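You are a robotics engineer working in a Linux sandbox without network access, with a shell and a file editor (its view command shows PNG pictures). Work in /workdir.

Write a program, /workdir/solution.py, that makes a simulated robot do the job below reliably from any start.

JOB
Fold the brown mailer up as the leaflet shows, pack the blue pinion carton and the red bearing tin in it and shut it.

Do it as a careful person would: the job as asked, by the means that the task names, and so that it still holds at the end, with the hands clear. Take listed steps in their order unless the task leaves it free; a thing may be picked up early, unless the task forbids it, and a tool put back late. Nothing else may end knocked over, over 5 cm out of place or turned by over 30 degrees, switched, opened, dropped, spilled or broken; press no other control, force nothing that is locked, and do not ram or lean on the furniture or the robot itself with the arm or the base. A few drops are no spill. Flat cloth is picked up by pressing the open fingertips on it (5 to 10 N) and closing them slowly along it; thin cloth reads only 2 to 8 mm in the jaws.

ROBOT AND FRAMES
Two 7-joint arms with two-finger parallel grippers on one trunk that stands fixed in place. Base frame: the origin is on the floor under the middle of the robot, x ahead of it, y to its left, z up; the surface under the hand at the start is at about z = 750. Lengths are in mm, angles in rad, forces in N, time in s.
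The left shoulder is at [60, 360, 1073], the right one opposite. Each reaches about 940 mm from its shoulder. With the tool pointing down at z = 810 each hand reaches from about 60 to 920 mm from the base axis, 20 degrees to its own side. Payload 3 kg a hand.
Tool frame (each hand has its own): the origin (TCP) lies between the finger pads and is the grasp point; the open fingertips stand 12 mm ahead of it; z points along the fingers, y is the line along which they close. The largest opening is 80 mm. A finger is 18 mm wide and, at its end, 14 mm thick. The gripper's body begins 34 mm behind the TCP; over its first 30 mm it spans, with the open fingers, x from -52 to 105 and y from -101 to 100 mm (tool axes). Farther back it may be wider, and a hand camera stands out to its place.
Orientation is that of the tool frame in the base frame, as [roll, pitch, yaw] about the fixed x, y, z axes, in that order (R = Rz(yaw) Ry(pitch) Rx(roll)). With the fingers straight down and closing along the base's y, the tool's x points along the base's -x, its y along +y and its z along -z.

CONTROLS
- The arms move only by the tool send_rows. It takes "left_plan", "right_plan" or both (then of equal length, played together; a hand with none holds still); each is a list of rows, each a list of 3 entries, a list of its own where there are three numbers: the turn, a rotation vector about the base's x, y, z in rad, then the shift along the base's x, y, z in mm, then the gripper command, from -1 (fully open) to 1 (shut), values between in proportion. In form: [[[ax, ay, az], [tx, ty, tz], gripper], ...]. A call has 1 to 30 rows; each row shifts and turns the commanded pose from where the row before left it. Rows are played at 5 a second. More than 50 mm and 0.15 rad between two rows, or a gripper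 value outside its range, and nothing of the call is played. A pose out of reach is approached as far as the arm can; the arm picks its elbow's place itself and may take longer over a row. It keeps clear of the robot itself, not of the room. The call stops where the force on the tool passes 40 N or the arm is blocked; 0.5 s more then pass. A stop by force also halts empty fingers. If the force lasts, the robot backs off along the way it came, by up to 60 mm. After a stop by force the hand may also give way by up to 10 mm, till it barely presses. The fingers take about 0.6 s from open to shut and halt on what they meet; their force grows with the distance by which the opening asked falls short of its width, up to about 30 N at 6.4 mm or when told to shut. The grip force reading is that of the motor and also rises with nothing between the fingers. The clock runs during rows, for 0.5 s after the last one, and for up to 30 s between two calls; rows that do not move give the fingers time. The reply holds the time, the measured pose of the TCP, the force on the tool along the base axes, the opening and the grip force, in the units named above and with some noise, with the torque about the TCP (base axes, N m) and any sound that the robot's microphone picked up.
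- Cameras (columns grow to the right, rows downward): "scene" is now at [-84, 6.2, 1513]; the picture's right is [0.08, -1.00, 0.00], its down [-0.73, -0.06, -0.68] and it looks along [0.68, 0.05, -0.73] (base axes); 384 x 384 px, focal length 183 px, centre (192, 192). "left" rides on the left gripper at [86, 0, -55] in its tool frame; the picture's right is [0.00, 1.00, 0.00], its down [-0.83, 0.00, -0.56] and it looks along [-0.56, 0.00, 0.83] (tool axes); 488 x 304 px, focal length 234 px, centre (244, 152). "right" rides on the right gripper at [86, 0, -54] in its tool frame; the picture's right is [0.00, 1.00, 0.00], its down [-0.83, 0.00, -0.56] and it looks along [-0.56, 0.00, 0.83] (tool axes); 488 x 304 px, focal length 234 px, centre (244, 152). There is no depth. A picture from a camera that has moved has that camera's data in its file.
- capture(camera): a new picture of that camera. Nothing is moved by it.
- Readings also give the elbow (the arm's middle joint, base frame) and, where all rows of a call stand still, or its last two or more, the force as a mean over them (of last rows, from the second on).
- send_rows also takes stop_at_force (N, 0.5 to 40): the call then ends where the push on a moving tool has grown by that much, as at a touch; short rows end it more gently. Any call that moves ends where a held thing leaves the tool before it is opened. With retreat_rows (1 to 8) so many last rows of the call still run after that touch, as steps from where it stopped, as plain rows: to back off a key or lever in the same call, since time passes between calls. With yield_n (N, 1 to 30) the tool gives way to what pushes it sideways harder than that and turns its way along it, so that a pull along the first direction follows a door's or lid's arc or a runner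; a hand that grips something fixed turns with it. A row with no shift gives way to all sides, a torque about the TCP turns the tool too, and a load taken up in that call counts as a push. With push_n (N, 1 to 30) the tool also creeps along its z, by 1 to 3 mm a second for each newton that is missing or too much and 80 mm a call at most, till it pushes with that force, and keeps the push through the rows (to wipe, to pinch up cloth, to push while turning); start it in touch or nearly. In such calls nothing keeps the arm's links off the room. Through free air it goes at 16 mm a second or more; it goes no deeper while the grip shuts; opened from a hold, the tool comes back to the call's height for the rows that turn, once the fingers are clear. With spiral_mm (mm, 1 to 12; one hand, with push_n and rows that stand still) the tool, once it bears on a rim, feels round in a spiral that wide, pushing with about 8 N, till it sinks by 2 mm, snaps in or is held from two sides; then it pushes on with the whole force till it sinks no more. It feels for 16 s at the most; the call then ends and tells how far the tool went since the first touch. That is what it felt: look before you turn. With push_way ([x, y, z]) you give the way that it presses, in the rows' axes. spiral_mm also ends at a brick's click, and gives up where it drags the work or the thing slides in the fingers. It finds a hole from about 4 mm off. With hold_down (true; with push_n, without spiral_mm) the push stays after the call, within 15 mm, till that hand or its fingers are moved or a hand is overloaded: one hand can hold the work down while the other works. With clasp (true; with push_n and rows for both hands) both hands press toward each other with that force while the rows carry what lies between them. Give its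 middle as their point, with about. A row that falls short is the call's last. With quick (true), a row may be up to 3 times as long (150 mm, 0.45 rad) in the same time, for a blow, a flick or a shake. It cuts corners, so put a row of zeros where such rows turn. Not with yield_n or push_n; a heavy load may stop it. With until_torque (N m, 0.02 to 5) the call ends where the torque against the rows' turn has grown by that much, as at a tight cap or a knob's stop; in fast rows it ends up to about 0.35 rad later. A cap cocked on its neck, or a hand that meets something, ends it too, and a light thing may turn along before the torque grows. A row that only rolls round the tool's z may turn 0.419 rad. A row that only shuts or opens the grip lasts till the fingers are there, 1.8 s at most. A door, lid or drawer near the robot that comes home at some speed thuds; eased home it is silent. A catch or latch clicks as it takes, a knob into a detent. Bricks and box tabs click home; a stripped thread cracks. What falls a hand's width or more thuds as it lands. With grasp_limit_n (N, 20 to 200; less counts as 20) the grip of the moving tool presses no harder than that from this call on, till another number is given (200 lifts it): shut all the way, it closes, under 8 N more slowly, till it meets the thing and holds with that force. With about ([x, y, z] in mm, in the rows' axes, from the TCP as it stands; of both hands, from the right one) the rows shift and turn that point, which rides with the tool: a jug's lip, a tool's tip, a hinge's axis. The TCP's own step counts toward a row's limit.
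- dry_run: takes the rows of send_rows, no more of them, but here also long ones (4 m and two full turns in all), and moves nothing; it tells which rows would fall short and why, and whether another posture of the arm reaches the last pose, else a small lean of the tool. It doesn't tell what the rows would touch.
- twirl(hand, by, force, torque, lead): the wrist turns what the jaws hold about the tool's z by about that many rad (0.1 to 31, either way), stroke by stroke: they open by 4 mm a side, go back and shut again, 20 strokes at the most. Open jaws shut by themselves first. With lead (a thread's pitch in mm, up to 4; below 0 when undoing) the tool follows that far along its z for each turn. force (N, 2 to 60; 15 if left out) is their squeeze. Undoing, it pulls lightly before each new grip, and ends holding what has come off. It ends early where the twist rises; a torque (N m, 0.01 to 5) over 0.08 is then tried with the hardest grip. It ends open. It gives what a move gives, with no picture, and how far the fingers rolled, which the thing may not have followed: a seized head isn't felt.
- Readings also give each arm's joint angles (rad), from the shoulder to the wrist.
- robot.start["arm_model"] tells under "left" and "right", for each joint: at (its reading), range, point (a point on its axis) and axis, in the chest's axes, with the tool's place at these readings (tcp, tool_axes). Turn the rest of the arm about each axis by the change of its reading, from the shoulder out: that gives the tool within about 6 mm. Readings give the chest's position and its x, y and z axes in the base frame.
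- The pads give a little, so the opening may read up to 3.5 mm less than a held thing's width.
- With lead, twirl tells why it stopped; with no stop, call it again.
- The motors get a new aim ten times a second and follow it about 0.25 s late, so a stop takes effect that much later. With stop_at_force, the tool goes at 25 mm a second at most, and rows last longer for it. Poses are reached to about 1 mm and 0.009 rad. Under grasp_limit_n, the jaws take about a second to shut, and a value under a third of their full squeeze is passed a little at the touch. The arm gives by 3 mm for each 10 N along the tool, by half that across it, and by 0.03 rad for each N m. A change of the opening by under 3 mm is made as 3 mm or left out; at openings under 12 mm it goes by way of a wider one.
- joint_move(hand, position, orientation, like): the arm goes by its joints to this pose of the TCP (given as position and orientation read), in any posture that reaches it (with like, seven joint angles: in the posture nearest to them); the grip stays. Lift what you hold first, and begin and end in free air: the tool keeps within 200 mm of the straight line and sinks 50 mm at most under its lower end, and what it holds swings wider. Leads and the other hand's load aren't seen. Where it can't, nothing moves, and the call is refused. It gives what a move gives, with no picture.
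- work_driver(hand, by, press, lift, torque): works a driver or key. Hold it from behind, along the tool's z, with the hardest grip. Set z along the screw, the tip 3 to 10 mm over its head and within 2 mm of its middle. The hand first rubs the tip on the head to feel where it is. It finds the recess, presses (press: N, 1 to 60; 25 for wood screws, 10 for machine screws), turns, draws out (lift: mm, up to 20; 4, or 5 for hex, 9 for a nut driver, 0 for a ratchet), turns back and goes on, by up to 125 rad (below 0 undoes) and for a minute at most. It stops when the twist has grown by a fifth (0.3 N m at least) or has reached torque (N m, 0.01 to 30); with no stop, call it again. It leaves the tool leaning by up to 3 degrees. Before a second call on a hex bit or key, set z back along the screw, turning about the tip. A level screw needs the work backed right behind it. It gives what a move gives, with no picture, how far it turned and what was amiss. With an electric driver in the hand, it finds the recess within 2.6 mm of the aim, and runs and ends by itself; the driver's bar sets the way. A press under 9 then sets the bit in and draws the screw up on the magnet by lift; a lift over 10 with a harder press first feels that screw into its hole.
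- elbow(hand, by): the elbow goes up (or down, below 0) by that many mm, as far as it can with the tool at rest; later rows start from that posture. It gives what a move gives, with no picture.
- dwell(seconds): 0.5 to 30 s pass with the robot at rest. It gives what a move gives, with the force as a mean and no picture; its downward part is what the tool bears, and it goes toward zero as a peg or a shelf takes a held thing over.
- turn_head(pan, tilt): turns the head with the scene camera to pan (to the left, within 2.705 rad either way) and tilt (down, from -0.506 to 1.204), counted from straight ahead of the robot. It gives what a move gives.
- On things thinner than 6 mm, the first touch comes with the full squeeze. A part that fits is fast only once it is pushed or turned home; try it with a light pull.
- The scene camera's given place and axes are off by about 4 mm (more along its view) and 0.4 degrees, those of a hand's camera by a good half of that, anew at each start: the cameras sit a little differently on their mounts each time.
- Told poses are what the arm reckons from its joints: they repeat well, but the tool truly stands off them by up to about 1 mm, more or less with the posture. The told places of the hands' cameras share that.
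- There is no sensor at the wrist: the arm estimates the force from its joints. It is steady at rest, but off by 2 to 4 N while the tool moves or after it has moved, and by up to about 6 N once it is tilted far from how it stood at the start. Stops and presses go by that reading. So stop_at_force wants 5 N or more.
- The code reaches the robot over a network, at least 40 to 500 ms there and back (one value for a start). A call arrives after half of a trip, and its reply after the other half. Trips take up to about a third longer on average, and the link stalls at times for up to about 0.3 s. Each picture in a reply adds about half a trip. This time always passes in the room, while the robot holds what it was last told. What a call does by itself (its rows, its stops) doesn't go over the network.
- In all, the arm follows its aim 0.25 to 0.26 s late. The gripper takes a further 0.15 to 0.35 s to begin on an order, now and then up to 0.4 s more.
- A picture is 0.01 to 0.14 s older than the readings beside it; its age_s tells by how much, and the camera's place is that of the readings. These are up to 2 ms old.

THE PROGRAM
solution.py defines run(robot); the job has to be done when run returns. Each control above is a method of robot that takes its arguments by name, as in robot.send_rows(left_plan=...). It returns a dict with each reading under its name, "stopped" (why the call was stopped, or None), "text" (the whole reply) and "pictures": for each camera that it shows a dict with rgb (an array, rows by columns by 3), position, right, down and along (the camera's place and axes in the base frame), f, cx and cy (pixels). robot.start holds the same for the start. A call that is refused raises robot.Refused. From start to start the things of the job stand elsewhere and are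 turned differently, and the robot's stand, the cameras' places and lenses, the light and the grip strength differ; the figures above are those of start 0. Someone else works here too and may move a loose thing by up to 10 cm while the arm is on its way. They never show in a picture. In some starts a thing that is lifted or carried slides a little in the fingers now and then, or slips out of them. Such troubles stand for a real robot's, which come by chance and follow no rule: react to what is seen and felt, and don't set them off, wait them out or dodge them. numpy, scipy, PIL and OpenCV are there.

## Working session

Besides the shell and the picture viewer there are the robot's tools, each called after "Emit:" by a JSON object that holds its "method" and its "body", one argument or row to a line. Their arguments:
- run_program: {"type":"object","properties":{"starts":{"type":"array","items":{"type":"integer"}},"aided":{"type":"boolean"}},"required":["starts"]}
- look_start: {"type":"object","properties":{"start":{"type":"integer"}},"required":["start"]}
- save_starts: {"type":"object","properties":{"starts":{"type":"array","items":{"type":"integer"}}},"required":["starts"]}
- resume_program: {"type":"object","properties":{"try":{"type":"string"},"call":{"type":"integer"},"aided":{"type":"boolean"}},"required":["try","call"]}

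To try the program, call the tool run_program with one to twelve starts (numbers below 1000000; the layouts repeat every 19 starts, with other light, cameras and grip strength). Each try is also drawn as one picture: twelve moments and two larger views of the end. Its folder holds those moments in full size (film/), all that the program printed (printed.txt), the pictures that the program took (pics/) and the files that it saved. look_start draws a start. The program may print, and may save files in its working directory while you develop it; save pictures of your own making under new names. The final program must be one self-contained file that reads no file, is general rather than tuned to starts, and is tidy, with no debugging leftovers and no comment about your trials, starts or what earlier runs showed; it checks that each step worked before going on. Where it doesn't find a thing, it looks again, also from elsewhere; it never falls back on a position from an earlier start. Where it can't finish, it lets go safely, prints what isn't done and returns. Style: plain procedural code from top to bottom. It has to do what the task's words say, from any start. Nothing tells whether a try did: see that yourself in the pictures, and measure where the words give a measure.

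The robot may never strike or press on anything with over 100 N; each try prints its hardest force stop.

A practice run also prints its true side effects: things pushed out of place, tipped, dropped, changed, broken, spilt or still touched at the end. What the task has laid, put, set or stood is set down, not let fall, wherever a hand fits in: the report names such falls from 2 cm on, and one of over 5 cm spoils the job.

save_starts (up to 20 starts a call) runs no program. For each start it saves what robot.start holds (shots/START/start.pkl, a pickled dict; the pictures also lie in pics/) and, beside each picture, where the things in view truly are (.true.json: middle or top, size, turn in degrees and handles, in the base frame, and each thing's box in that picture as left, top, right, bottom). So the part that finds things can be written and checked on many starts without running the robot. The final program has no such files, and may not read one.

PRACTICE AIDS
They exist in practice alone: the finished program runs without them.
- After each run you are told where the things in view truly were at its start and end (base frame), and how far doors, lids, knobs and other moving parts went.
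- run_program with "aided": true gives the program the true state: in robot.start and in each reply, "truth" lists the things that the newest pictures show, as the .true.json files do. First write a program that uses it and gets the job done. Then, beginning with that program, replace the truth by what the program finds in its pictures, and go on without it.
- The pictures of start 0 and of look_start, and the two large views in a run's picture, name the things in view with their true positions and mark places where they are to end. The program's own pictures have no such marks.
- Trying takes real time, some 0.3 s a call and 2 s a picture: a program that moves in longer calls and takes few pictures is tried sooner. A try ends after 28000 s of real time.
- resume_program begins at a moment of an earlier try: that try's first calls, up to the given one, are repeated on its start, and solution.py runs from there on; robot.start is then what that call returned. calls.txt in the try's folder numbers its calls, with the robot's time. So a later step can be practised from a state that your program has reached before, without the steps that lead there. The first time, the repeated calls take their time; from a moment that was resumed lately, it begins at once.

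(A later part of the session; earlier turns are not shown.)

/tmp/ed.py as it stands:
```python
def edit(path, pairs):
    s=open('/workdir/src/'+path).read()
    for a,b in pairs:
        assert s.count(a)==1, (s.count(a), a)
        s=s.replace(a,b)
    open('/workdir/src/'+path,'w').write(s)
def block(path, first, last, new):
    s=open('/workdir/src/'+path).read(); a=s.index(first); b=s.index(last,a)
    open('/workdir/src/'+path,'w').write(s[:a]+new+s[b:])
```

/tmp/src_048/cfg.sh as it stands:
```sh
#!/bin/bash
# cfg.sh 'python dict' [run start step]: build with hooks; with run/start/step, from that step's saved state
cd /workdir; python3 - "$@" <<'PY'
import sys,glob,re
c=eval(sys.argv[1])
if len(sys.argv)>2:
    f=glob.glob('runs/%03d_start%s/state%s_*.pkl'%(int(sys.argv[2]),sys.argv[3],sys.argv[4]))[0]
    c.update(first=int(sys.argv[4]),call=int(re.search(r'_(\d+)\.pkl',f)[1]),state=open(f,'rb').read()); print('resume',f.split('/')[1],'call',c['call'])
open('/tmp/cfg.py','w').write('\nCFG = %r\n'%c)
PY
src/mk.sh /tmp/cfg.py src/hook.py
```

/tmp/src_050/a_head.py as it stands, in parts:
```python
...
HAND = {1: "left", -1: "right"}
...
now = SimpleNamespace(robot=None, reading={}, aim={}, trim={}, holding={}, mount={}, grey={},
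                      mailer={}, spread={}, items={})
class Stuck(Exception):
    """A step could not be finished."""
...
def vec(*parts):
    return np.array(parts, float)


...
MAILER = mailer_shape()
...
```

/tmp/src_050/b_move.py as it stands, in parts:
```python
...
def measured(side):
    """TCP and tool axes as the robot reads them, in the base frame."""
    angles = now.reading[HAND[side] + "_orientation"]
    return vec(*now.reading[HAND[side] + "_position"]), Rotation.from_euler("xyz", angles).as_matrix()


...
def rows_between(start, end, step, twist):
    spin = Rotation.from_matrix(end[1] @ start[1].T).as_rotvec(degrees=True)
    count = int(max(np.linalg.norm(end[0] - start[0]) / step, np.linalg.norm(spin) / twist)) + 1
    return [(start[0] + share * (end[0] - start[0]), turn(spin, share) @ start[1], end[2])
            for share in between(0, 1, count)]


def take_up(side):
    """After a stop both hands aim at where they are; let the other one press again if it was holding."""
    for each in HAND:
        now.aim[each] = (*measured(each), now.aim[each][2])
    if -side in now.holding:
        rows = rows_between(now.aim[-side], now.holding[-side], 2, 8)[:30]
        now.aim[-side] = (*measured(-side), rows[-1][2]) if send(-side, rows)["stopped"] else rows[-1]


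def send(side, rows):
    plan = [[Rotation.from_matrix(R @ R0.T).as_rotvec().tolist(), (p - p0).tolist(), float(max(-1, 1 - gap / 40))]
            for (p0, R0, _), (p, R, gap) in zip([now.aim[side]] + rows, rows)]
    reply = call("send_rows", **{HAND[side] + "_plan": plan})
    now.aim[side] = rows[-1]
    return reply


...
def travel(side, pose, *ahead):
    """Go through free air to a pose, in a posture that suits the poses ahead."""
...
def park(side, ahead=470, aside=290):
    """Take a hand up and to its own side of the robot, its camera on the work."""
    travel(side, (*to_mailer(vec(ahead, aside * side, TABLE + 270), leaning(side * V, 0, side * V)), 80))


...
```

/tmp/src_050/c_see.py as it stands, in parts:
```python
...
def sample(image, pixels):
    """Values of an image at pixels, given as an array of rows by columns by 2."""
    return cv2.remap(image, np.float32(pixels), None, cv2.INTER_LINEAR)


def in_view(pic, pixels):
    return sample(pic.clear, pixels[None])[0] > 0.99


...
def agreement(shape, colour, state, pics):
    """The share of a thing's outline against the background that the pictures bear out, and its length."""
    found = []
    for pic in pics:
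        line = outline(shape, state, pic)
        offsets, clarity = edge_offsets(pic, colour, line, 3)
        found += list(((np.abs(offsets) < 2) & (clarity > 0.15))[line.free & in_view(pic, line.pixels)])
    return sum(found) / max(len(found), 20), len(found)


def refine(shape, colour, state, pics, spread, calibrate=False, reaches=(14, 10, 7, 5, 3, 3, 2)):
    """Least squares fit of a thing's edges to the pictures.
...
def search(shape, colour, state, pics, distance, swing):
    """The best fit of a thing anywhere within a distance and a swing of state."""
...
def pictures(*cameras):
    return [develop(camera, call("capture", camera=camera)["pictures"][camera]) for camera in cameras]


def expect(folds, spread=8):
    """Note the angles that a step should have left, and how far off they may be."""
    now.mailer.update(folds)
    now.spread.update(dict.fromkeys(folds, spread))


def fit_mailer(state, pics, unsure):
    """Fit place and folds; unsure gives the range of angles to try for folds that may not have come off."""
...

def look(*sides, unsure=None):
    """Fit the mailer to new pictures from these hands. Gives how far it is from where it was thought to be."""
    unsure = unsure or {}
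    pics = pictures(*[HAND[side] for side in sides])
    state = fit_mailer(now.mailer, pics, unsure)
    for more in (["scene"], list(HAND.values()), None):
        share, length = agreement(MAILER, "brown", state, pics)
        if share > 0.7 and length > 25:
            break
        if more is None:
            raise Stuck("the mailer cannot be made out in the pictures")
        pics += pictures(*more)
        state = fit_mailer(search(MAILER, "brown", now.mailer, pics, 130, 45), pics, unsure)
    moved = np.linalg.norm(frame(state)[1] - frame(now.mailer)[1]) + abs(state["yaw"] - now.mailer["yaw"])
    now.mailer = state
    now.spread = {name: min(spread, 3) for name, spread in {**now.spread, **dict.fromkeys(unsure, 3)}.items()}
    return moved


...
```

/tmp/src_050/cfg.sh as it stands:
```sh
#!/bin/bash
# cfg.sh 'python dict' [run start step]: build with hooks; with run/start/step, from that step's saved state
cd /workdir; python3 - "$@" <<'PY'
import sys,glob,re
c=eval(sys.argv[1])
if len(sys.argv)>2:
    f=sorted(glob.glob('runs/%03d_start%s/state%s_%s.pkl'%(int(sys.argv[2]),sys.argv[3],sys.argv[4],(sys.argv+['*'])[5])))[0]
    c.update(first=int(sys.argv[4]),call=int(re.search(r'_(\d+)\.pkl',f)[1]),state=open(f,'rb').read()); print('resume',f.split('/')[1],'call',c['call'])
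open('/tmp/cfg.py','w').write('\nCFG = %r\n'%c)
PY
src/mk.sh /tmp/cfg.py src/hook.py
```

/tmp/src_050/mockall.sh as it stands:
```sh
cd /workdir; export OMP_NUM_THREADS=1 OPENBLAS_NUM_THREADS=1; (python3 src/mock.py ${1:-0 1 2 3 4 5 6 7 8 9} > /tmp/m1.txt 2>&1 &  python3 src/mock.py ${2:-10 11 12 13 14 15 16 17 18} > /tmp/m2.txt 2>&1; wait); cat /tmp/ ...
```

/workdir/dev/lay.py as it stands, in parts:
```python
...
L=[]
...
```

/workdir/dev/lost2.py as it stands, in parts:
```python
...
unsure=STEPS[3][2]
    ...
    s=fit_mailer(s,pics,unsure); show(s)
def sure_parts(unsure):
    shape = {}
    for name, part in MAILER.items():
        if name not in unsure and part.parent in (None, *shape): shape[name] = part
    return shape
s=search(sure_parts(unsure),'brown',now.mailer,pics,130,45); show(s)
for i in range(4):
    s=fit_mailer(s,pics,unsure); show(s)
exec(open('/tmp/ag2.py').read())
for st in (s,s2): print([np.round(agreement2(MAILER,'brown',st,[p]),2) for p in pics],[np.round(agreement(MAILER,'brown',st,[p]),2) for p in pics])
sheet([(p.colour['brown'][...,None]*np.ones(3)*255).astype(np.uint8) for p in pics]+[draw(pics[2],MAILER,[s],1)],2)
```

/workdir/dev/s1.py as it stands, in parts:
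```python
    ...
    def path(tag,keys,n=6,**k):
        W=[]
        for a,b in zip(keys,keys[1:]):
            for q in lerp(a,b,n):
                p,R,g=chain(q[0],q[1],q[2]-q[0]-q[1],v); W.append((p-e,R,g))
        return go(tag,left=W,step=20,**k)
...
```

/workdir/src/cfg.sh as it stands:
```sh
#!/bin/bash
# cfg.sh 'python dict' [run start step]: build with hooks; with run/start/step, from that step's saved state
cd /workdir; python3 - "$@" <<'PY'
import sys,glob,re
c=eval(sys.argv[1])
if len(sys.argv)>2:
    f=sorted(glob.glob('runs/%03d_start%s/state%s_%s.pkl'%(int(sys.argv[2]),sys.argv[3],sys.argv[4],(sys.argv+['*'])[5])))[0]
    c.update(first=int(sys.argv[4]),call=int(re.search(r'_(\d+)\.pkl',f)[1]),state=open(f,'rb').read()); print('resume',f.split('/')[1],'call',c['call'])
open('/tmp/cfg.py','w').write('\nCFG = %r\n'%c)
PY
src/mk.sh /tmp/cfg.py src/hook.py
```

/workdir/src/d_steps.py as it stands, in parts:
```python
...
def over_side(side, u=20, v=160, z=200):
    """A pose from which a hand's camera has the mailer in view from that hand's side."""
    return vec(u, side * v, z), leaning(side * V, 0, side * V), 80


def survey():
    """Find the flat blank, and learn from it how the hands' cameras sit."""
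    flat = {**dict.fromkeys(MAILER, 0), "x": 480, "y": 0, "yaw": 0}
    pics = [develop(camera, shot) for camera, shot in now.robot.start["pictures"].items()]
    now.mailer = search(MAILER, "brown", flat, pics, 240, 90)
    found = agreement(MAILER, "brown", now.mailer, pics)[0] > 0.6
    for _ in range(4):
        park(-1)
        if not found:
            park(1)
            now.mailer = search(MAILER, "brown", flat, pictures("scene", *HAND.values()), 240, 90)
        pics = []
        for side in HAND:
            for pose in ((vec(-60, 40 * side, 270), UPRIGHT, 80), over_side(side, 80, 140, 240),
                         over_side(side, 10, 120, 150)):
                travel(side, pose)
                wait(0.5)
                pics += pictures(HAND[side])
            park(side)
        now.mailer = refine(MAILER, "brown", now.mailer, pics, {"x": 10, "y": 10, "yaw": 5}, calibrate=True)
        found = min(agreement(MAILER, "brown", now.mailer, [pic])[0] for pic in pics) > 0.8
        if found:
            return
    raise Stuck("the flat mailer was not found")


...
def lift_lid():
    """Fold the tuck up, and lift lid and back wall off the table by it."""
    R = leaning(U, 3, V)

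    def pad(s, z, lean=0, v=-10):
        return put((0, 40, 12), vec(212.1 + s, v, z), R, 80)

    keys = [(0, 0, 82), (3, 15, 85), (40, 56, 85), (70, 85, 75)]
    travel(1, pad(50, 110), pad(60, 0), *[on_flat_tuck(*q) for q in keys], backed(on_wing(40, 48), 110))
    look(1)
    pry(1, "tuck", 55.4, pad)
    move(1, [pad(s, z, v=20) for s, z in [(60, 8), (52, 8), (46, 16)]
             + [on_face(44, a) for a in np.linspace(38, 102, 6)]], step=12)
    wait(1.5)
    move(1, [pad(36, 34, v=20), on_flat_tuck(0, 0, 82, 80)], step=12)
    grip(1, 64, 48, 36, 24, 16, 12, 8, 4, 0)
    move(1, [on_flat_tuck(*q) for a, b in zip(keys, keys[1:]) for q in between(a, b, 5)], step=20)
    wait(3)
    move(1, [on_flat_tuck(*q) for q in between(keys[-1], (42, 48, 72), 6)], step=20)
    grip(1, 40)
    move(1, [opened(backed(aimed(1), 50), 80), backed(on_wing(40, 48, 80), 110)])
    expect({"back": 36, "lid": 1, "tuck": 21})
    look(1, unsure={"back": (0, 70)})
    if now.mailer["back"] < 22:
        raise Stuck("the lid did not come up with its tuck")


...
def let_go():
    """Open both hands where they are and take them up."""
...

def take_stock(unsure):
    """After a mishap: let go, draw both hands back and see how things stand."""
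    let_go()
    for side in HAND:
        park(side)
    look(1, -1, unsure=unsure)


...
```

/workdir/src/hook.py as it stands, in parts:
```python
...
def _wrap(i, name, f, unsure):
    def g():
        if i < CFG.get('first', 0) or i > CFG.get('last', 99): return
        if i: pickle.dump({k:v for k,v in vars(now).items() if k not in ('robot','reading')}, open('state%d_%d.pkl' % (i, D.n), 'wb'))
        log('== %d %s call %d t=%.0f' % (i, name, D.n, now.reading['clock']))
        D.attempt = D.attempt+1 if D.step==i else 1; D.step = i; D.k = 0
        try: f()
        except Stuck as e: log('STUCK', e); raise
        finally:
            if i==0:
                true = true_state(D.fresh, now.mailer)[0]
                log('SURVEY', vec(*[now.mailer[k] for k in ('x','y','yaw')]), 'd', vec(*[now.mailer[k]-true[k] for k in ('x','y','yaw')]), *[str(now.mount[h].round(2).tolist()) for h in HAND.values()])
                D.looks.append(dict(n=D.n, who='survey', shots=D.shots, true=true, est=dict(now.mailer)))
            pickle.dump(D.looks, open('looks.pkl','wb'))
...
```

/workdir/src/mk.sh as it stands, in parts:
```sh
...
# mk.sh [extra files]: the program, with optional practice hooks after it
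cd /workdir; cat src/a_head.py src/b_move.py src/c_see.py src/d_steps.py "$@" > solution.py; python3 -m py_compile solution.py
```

View /tmp/v.png

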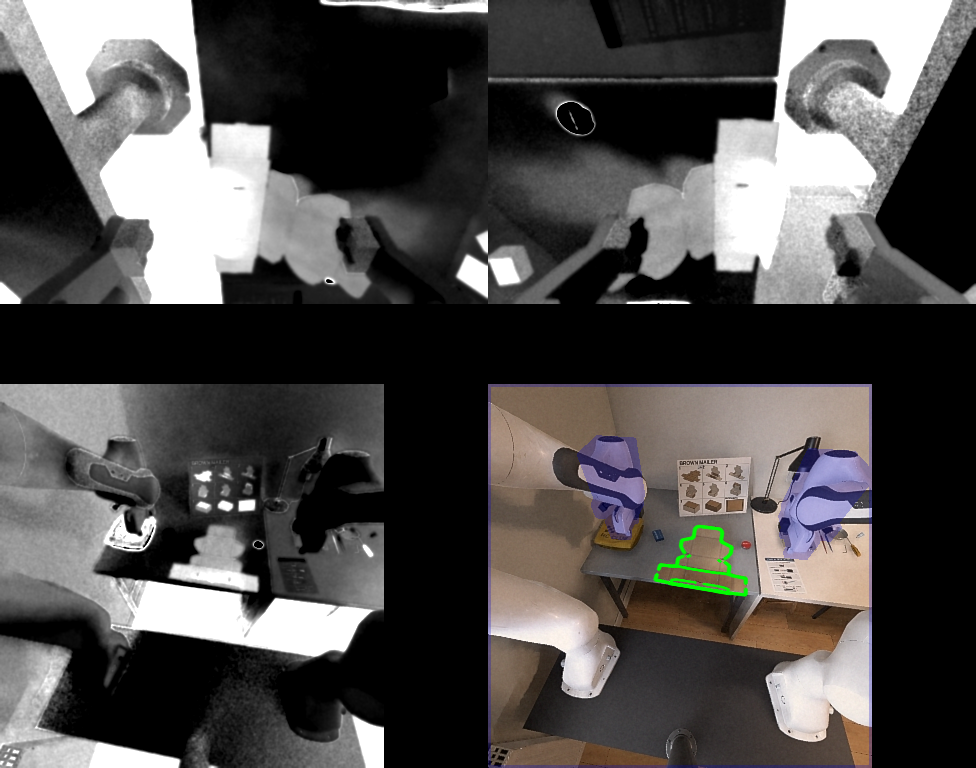

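```bash
cd /workdir; python3 - <<'E'
exec(open('/tmp/ed.py').read())
edit('b_move.py',[("""    if -side in now.holding:
        rows = rows_between(now.aim[-side], now.holding[-side], 2, 8)[:30]
        now.aim[-side] = (*measured(-side), rows[-1][2]) if send(-side, rows)["stopped"] else rows[-1]
""","""    for _ in range(4 if -side in now.holding else 0):
        if not send(-side, rows_between(now.aim[-side], now.holding[-side], 2, 8)[:30])["stopped"]:
            break
        now.aim = {each: (*measured(each), now.aim[each][2]) for each in HAND}
"""),("""    for each in HAND:
        now.aim[each] = (*measured(each), now.aim[each][2])
    for _ in range(4 if""","""    now.aim = {each: (*measured(each), now.aim[each][2]) for each in HAND}
    for _ in range(4 if""")])
edit('c_see.py',[('''    """The share of a thing's outline against the background that the pictures bear out, and its length."""
''','''    """The share of a thing's outline that the pictures bear out, and its length.

    Only the outline against a background of another colour counts.
    """
'''),("""        found += list(((np.abs(offsets) < 2) & (clarity > 0.15))[line.free & in_view(pic, line.pixels)])
""","""        met = (np.abs(offsets) < 2) & (clarity > 0.15)
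        alike = sample(pic.colour[colour], line.pixels + vec(-4, 4, 10)[:, None, None] * line.across).min(axis=0) > 0.5
        found += list(met[line.free & in_view(pic, line.pixels) & (met | ~alike)])
"""),("""    for more in (["scene"], list(HAND.values()), None):
        share, length = agreement(MAILER, "brown", state, pics)
        if share > 0.7 and length > 25:
            break
        if more is None:
            raise Stuck("the mailer cannot be made out in the pictures")
        pics += pictures(*more)
        state = fit_mailer(search(MAILER, "brown", now.mailer, pics, 130, 45), pics, unsure)
""","""    for more, shape in ((["scene"], MAILER), (HAND.values(), sure_parts(unsure)), (None, None)):
        share, length = agreement(MAILER, "brown", state, pics)
        if share > 0.72 and length > 25:
            break
        if more is None:
            raise Stuck("the mailer cannot be made out in the pictures")
        pics += pictures(*more)
        state = search(shape, "brown", now.mailer, pics, 130, 45)
        state = fit_mailer(fit_mailer(state, pics, unsure), pics, unsure)
"""),('''def look(*sides, unsure=None):
''','''def sure_parts(unsure):
    """The mailer without the panels that may stand anyhow, and without what hangs on them."""
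    shape = {}
    for name, part in MAILER.items():
        if np.ptp(unsure.get(name, 0)) < 45 and part.parent in (None, *shape):
            shape[name] = part
    return shape


def look(*sides, unsure=None):
''')])
edit('d_steps.py',[('''and learn from it how the hands' cameras sit."""''','''and learn from it how the cameras sit."""'''),
("""        if found:
            return
    raise Stuck("the flat""","""        if found:
            refine(MAILER, "brown", now.mailer, pictures("scene"), {}, calibrate=True, reaches=(5, 4, 3, 2))
            return
    raise Stuck("the flat"""),
("""    expect({"back": 36, "lid": 1, "tuck": 21})
""","""    expect({"back": 36, "lid": 1, "tuck": 21})
    travel(1, over_side(1, 130, 180, 210))
"""),
('''def take_stock(unsure):
    """After a mishap: let go, draw both hands back and see how things stand."""
    let_go()
    for side in HAND:
        park(side)
''','''def take_stock(unsure, attempt):
    """After a mishap: let go, draw both hands back, each time to another place, and see how things stand."""
    let_go()
    for side in HAND:
        park(side, now.mailer["x"] + (0, 70, -40)[attempt - 1], 290 - 25 * attempt)
'''),("take_stock(unsure)\n                step()","take_stock(unsure, attempt)\n                step()")])
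E
grep -n "def take_up" -A10 src/b_move.py; python3 dev/lost2.py | sed -n 3p; src/mockall.sh "0 3 16 8" "6 15 2 13" 2>&1 | cut -c1-400
```

```text
56:def take_up(side):
57-    """After a stop both hands aim at where they are; let the other one press again if it was holding."""
58-    now.aim = {each: (*measured(each), now.aim[each][2]) for each in HAND}
59-    for _ in range(4 if -side in now.holding else 0):
60-        if not send(-side, rows_between(now.aim[-side], now.holding[-side], 2, 8)[:30])["stopped"]:
61-            break
62-        now.aim = {each: (*measured(each), now.aim[each][2]) for each in HAND}
63-
64-
65-def send(side, rows):
66-    plan = [[Rotation.from_matrix(R @ R0.T).as_rotvec().tolist(), (p - p0).tolist(), float(max(-1, 1 - gap / 40))]
{'x': 461, 'y': -6, 'yaw': -2, 'front': 70, 'back': 41, 'lid': -15, 'tuck': 20} (np.float64(0.7894736842105263), 703)
0 at 463 -60 fold_front:arms=24 park:arms=37 approach:rJdev=-92 hold_floor:rJdev=-75 pry:elbowcall=-1
3 at 468 -45 fold_front:arms=18 pry:arms=45 park:arms=11 fold_back:leaflet=-0 pry:shirt=-2 pick_up:shirt=-8 pick_up:elbowcall=-1
16 at 500 -40 hold_floor:arms=42 fold_front:arms=6 pry:elbowcall=-1 pry:arms=27 pick_up:shirt=-9
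8 at 500 -15 roll_side:arms=42 pick_up:shirt=-22
6 at 500 -50 fold_front:arms=24 pry:elbowcall=-1
15 at 500 50 fold_front:arms=18 pry:arms=45 park:arms=38 pry:elbowcall=-1 roll_side:elbowcall=-1 pick_up:shirt=2 park:rJdev=-73 fold_wing:wall=26
2 at 500 -50 fold_front:arms=41 pry:elbowcall=-1
13 at 474 -50 hold_floor:rJdev=-148 pry:shirt=2 pry:elbowcall=-1 fold_wing:rJdev=-107
```

```bash
cd /workdir; export OMP_NUM_THREADS=1 OPENBLAS_NUM_THREADS=1; python3 - <<'E'
exec(open('/tmp/ed.py').read())
edit('c_see.py',[("""((["scene"], MAILER), (HAND.values(), sure_parts(unsure)), (None, None))""","""((["scene"], sure_parts(unsure)), (HAND.values(), MAILER), (None, None))""")])
E
python3 dev/lost2.py | sed -n 3p;  python3 dev/lost.py 0 > /tmp/l0.txt 2>&1 & python3 dev/lost.py 1 > /tmp/l1.txt 2>&1; wait; cut -c1-220 /tmp/l0.txt /tmp/l1.txt
```

```text
{'x': 457, 'y': -4, 'yaw': -3, 'front': 75, 'back': 35, 'lid': -4, 'tuck': 20} (np.float64(0.8560830860534124), 674)
118 617 r72 {'lid': -100, 'tuck': -42} -> {'lid': -75, 'tuck': -61, 'left wing': -77, 'right wing': -77}
120 234 r27 {'front': 12, 'right front ear': -89, 'right back ear': -92} -> {'right front ear': -86, 'right back ear': -40}
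120 331 r26 {'left outer wall': 40, 'left wall top': 82, 'left inner wall': 56, 'front': 15, 'back': 29} -> {'left wall top': 80, 'left inner wall': 74}
120 564 r41 {} -> {'right wing': 28}
124 210 r20 {'right front ear': 87, 'right back ear': 89} -> {'right back ear': 90}
124 377 r75 {'left outer wall': -13, 'left wall top': -72, 'left inner wall': -54} -> {'left outer wall': 19, 'left wall top': -59, 'left inner wall': -46}
124 656 r40 {} -> {'tuck': 29, 'left wing': -73}
29 36 1.3508715236388888
119 308 r28 {'left inner wall': -87} -> {'left outer wall': 27, 'left wall top': -10, 'left inner wall': -85}
121 337 r71 {'left outer wall': -47, 'left inner wall': 48} -> {'left inner wall': 15}
121 436 r10 {'right outer wall': 45, 'right wall top': 82, 'right inner wall': 57} -> {'right outer wall': 18, 'right wall top': 80, 'right inner wall': 55}
123 262 r32 {'front': 12} -> {'right back ear': -68}
123 625 r28 {} -> {'lid': -17, 'tuck': 17, 'left wing': 19, 'right wing': -70}
123 720 r59 {} -> {'left wing': -68}
125 338 r63 {'left outer wall': 41, 'left wall top': 79, 'left inner wall': 58, 'back': 30} -> {'left wall top': 25, 'left inner wall': -27}
125 628 r20 {} -> {'tuck': 24, 'left wing': -75}
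125 723 r31 {} -> {'tuck': -88}
35 44 1.2126634476136362
```

```bash
cd /workdir; python3 - <<'E'
import sys; sys.path.insert(0,'/workdir/dev')
from lay import L
c={tuple(round(float(v)) for v in L[s%19]['brown mailer']['centre'][:2]):i for s,i in zip([122,126,127,128,129,130,131,132],[4,3,5,1,7,2,6,0])}
open('/tmp/inj.txt','w').write(repr({'inject':c})); print(c)
E
sed -i 's/for h in HAND.values()\])$/for h in now.mount])/' src/hook.py; grep -n SURVEY src/hook.py | cut -c1-250; src/cfg.sh "$(cat /tmp/inj.txt)"
```

```text
{(544, 1): 4, (439, -45): 3, (474, -69): 5, (470, 34): 1, (512, 77): 7, (558, -18): 2, (412, -20): 6, (423, 59): 0}
111:                log('SURVEY', vec(*[now.mailer[k] for k in ('x','y','yaw')]), 'd', vec(*[now.mailer[k]-true[k] for k in ('x','y','yaw')]), *[str(now.mount[h].round(2).tolist()) for h in now.mount])
```

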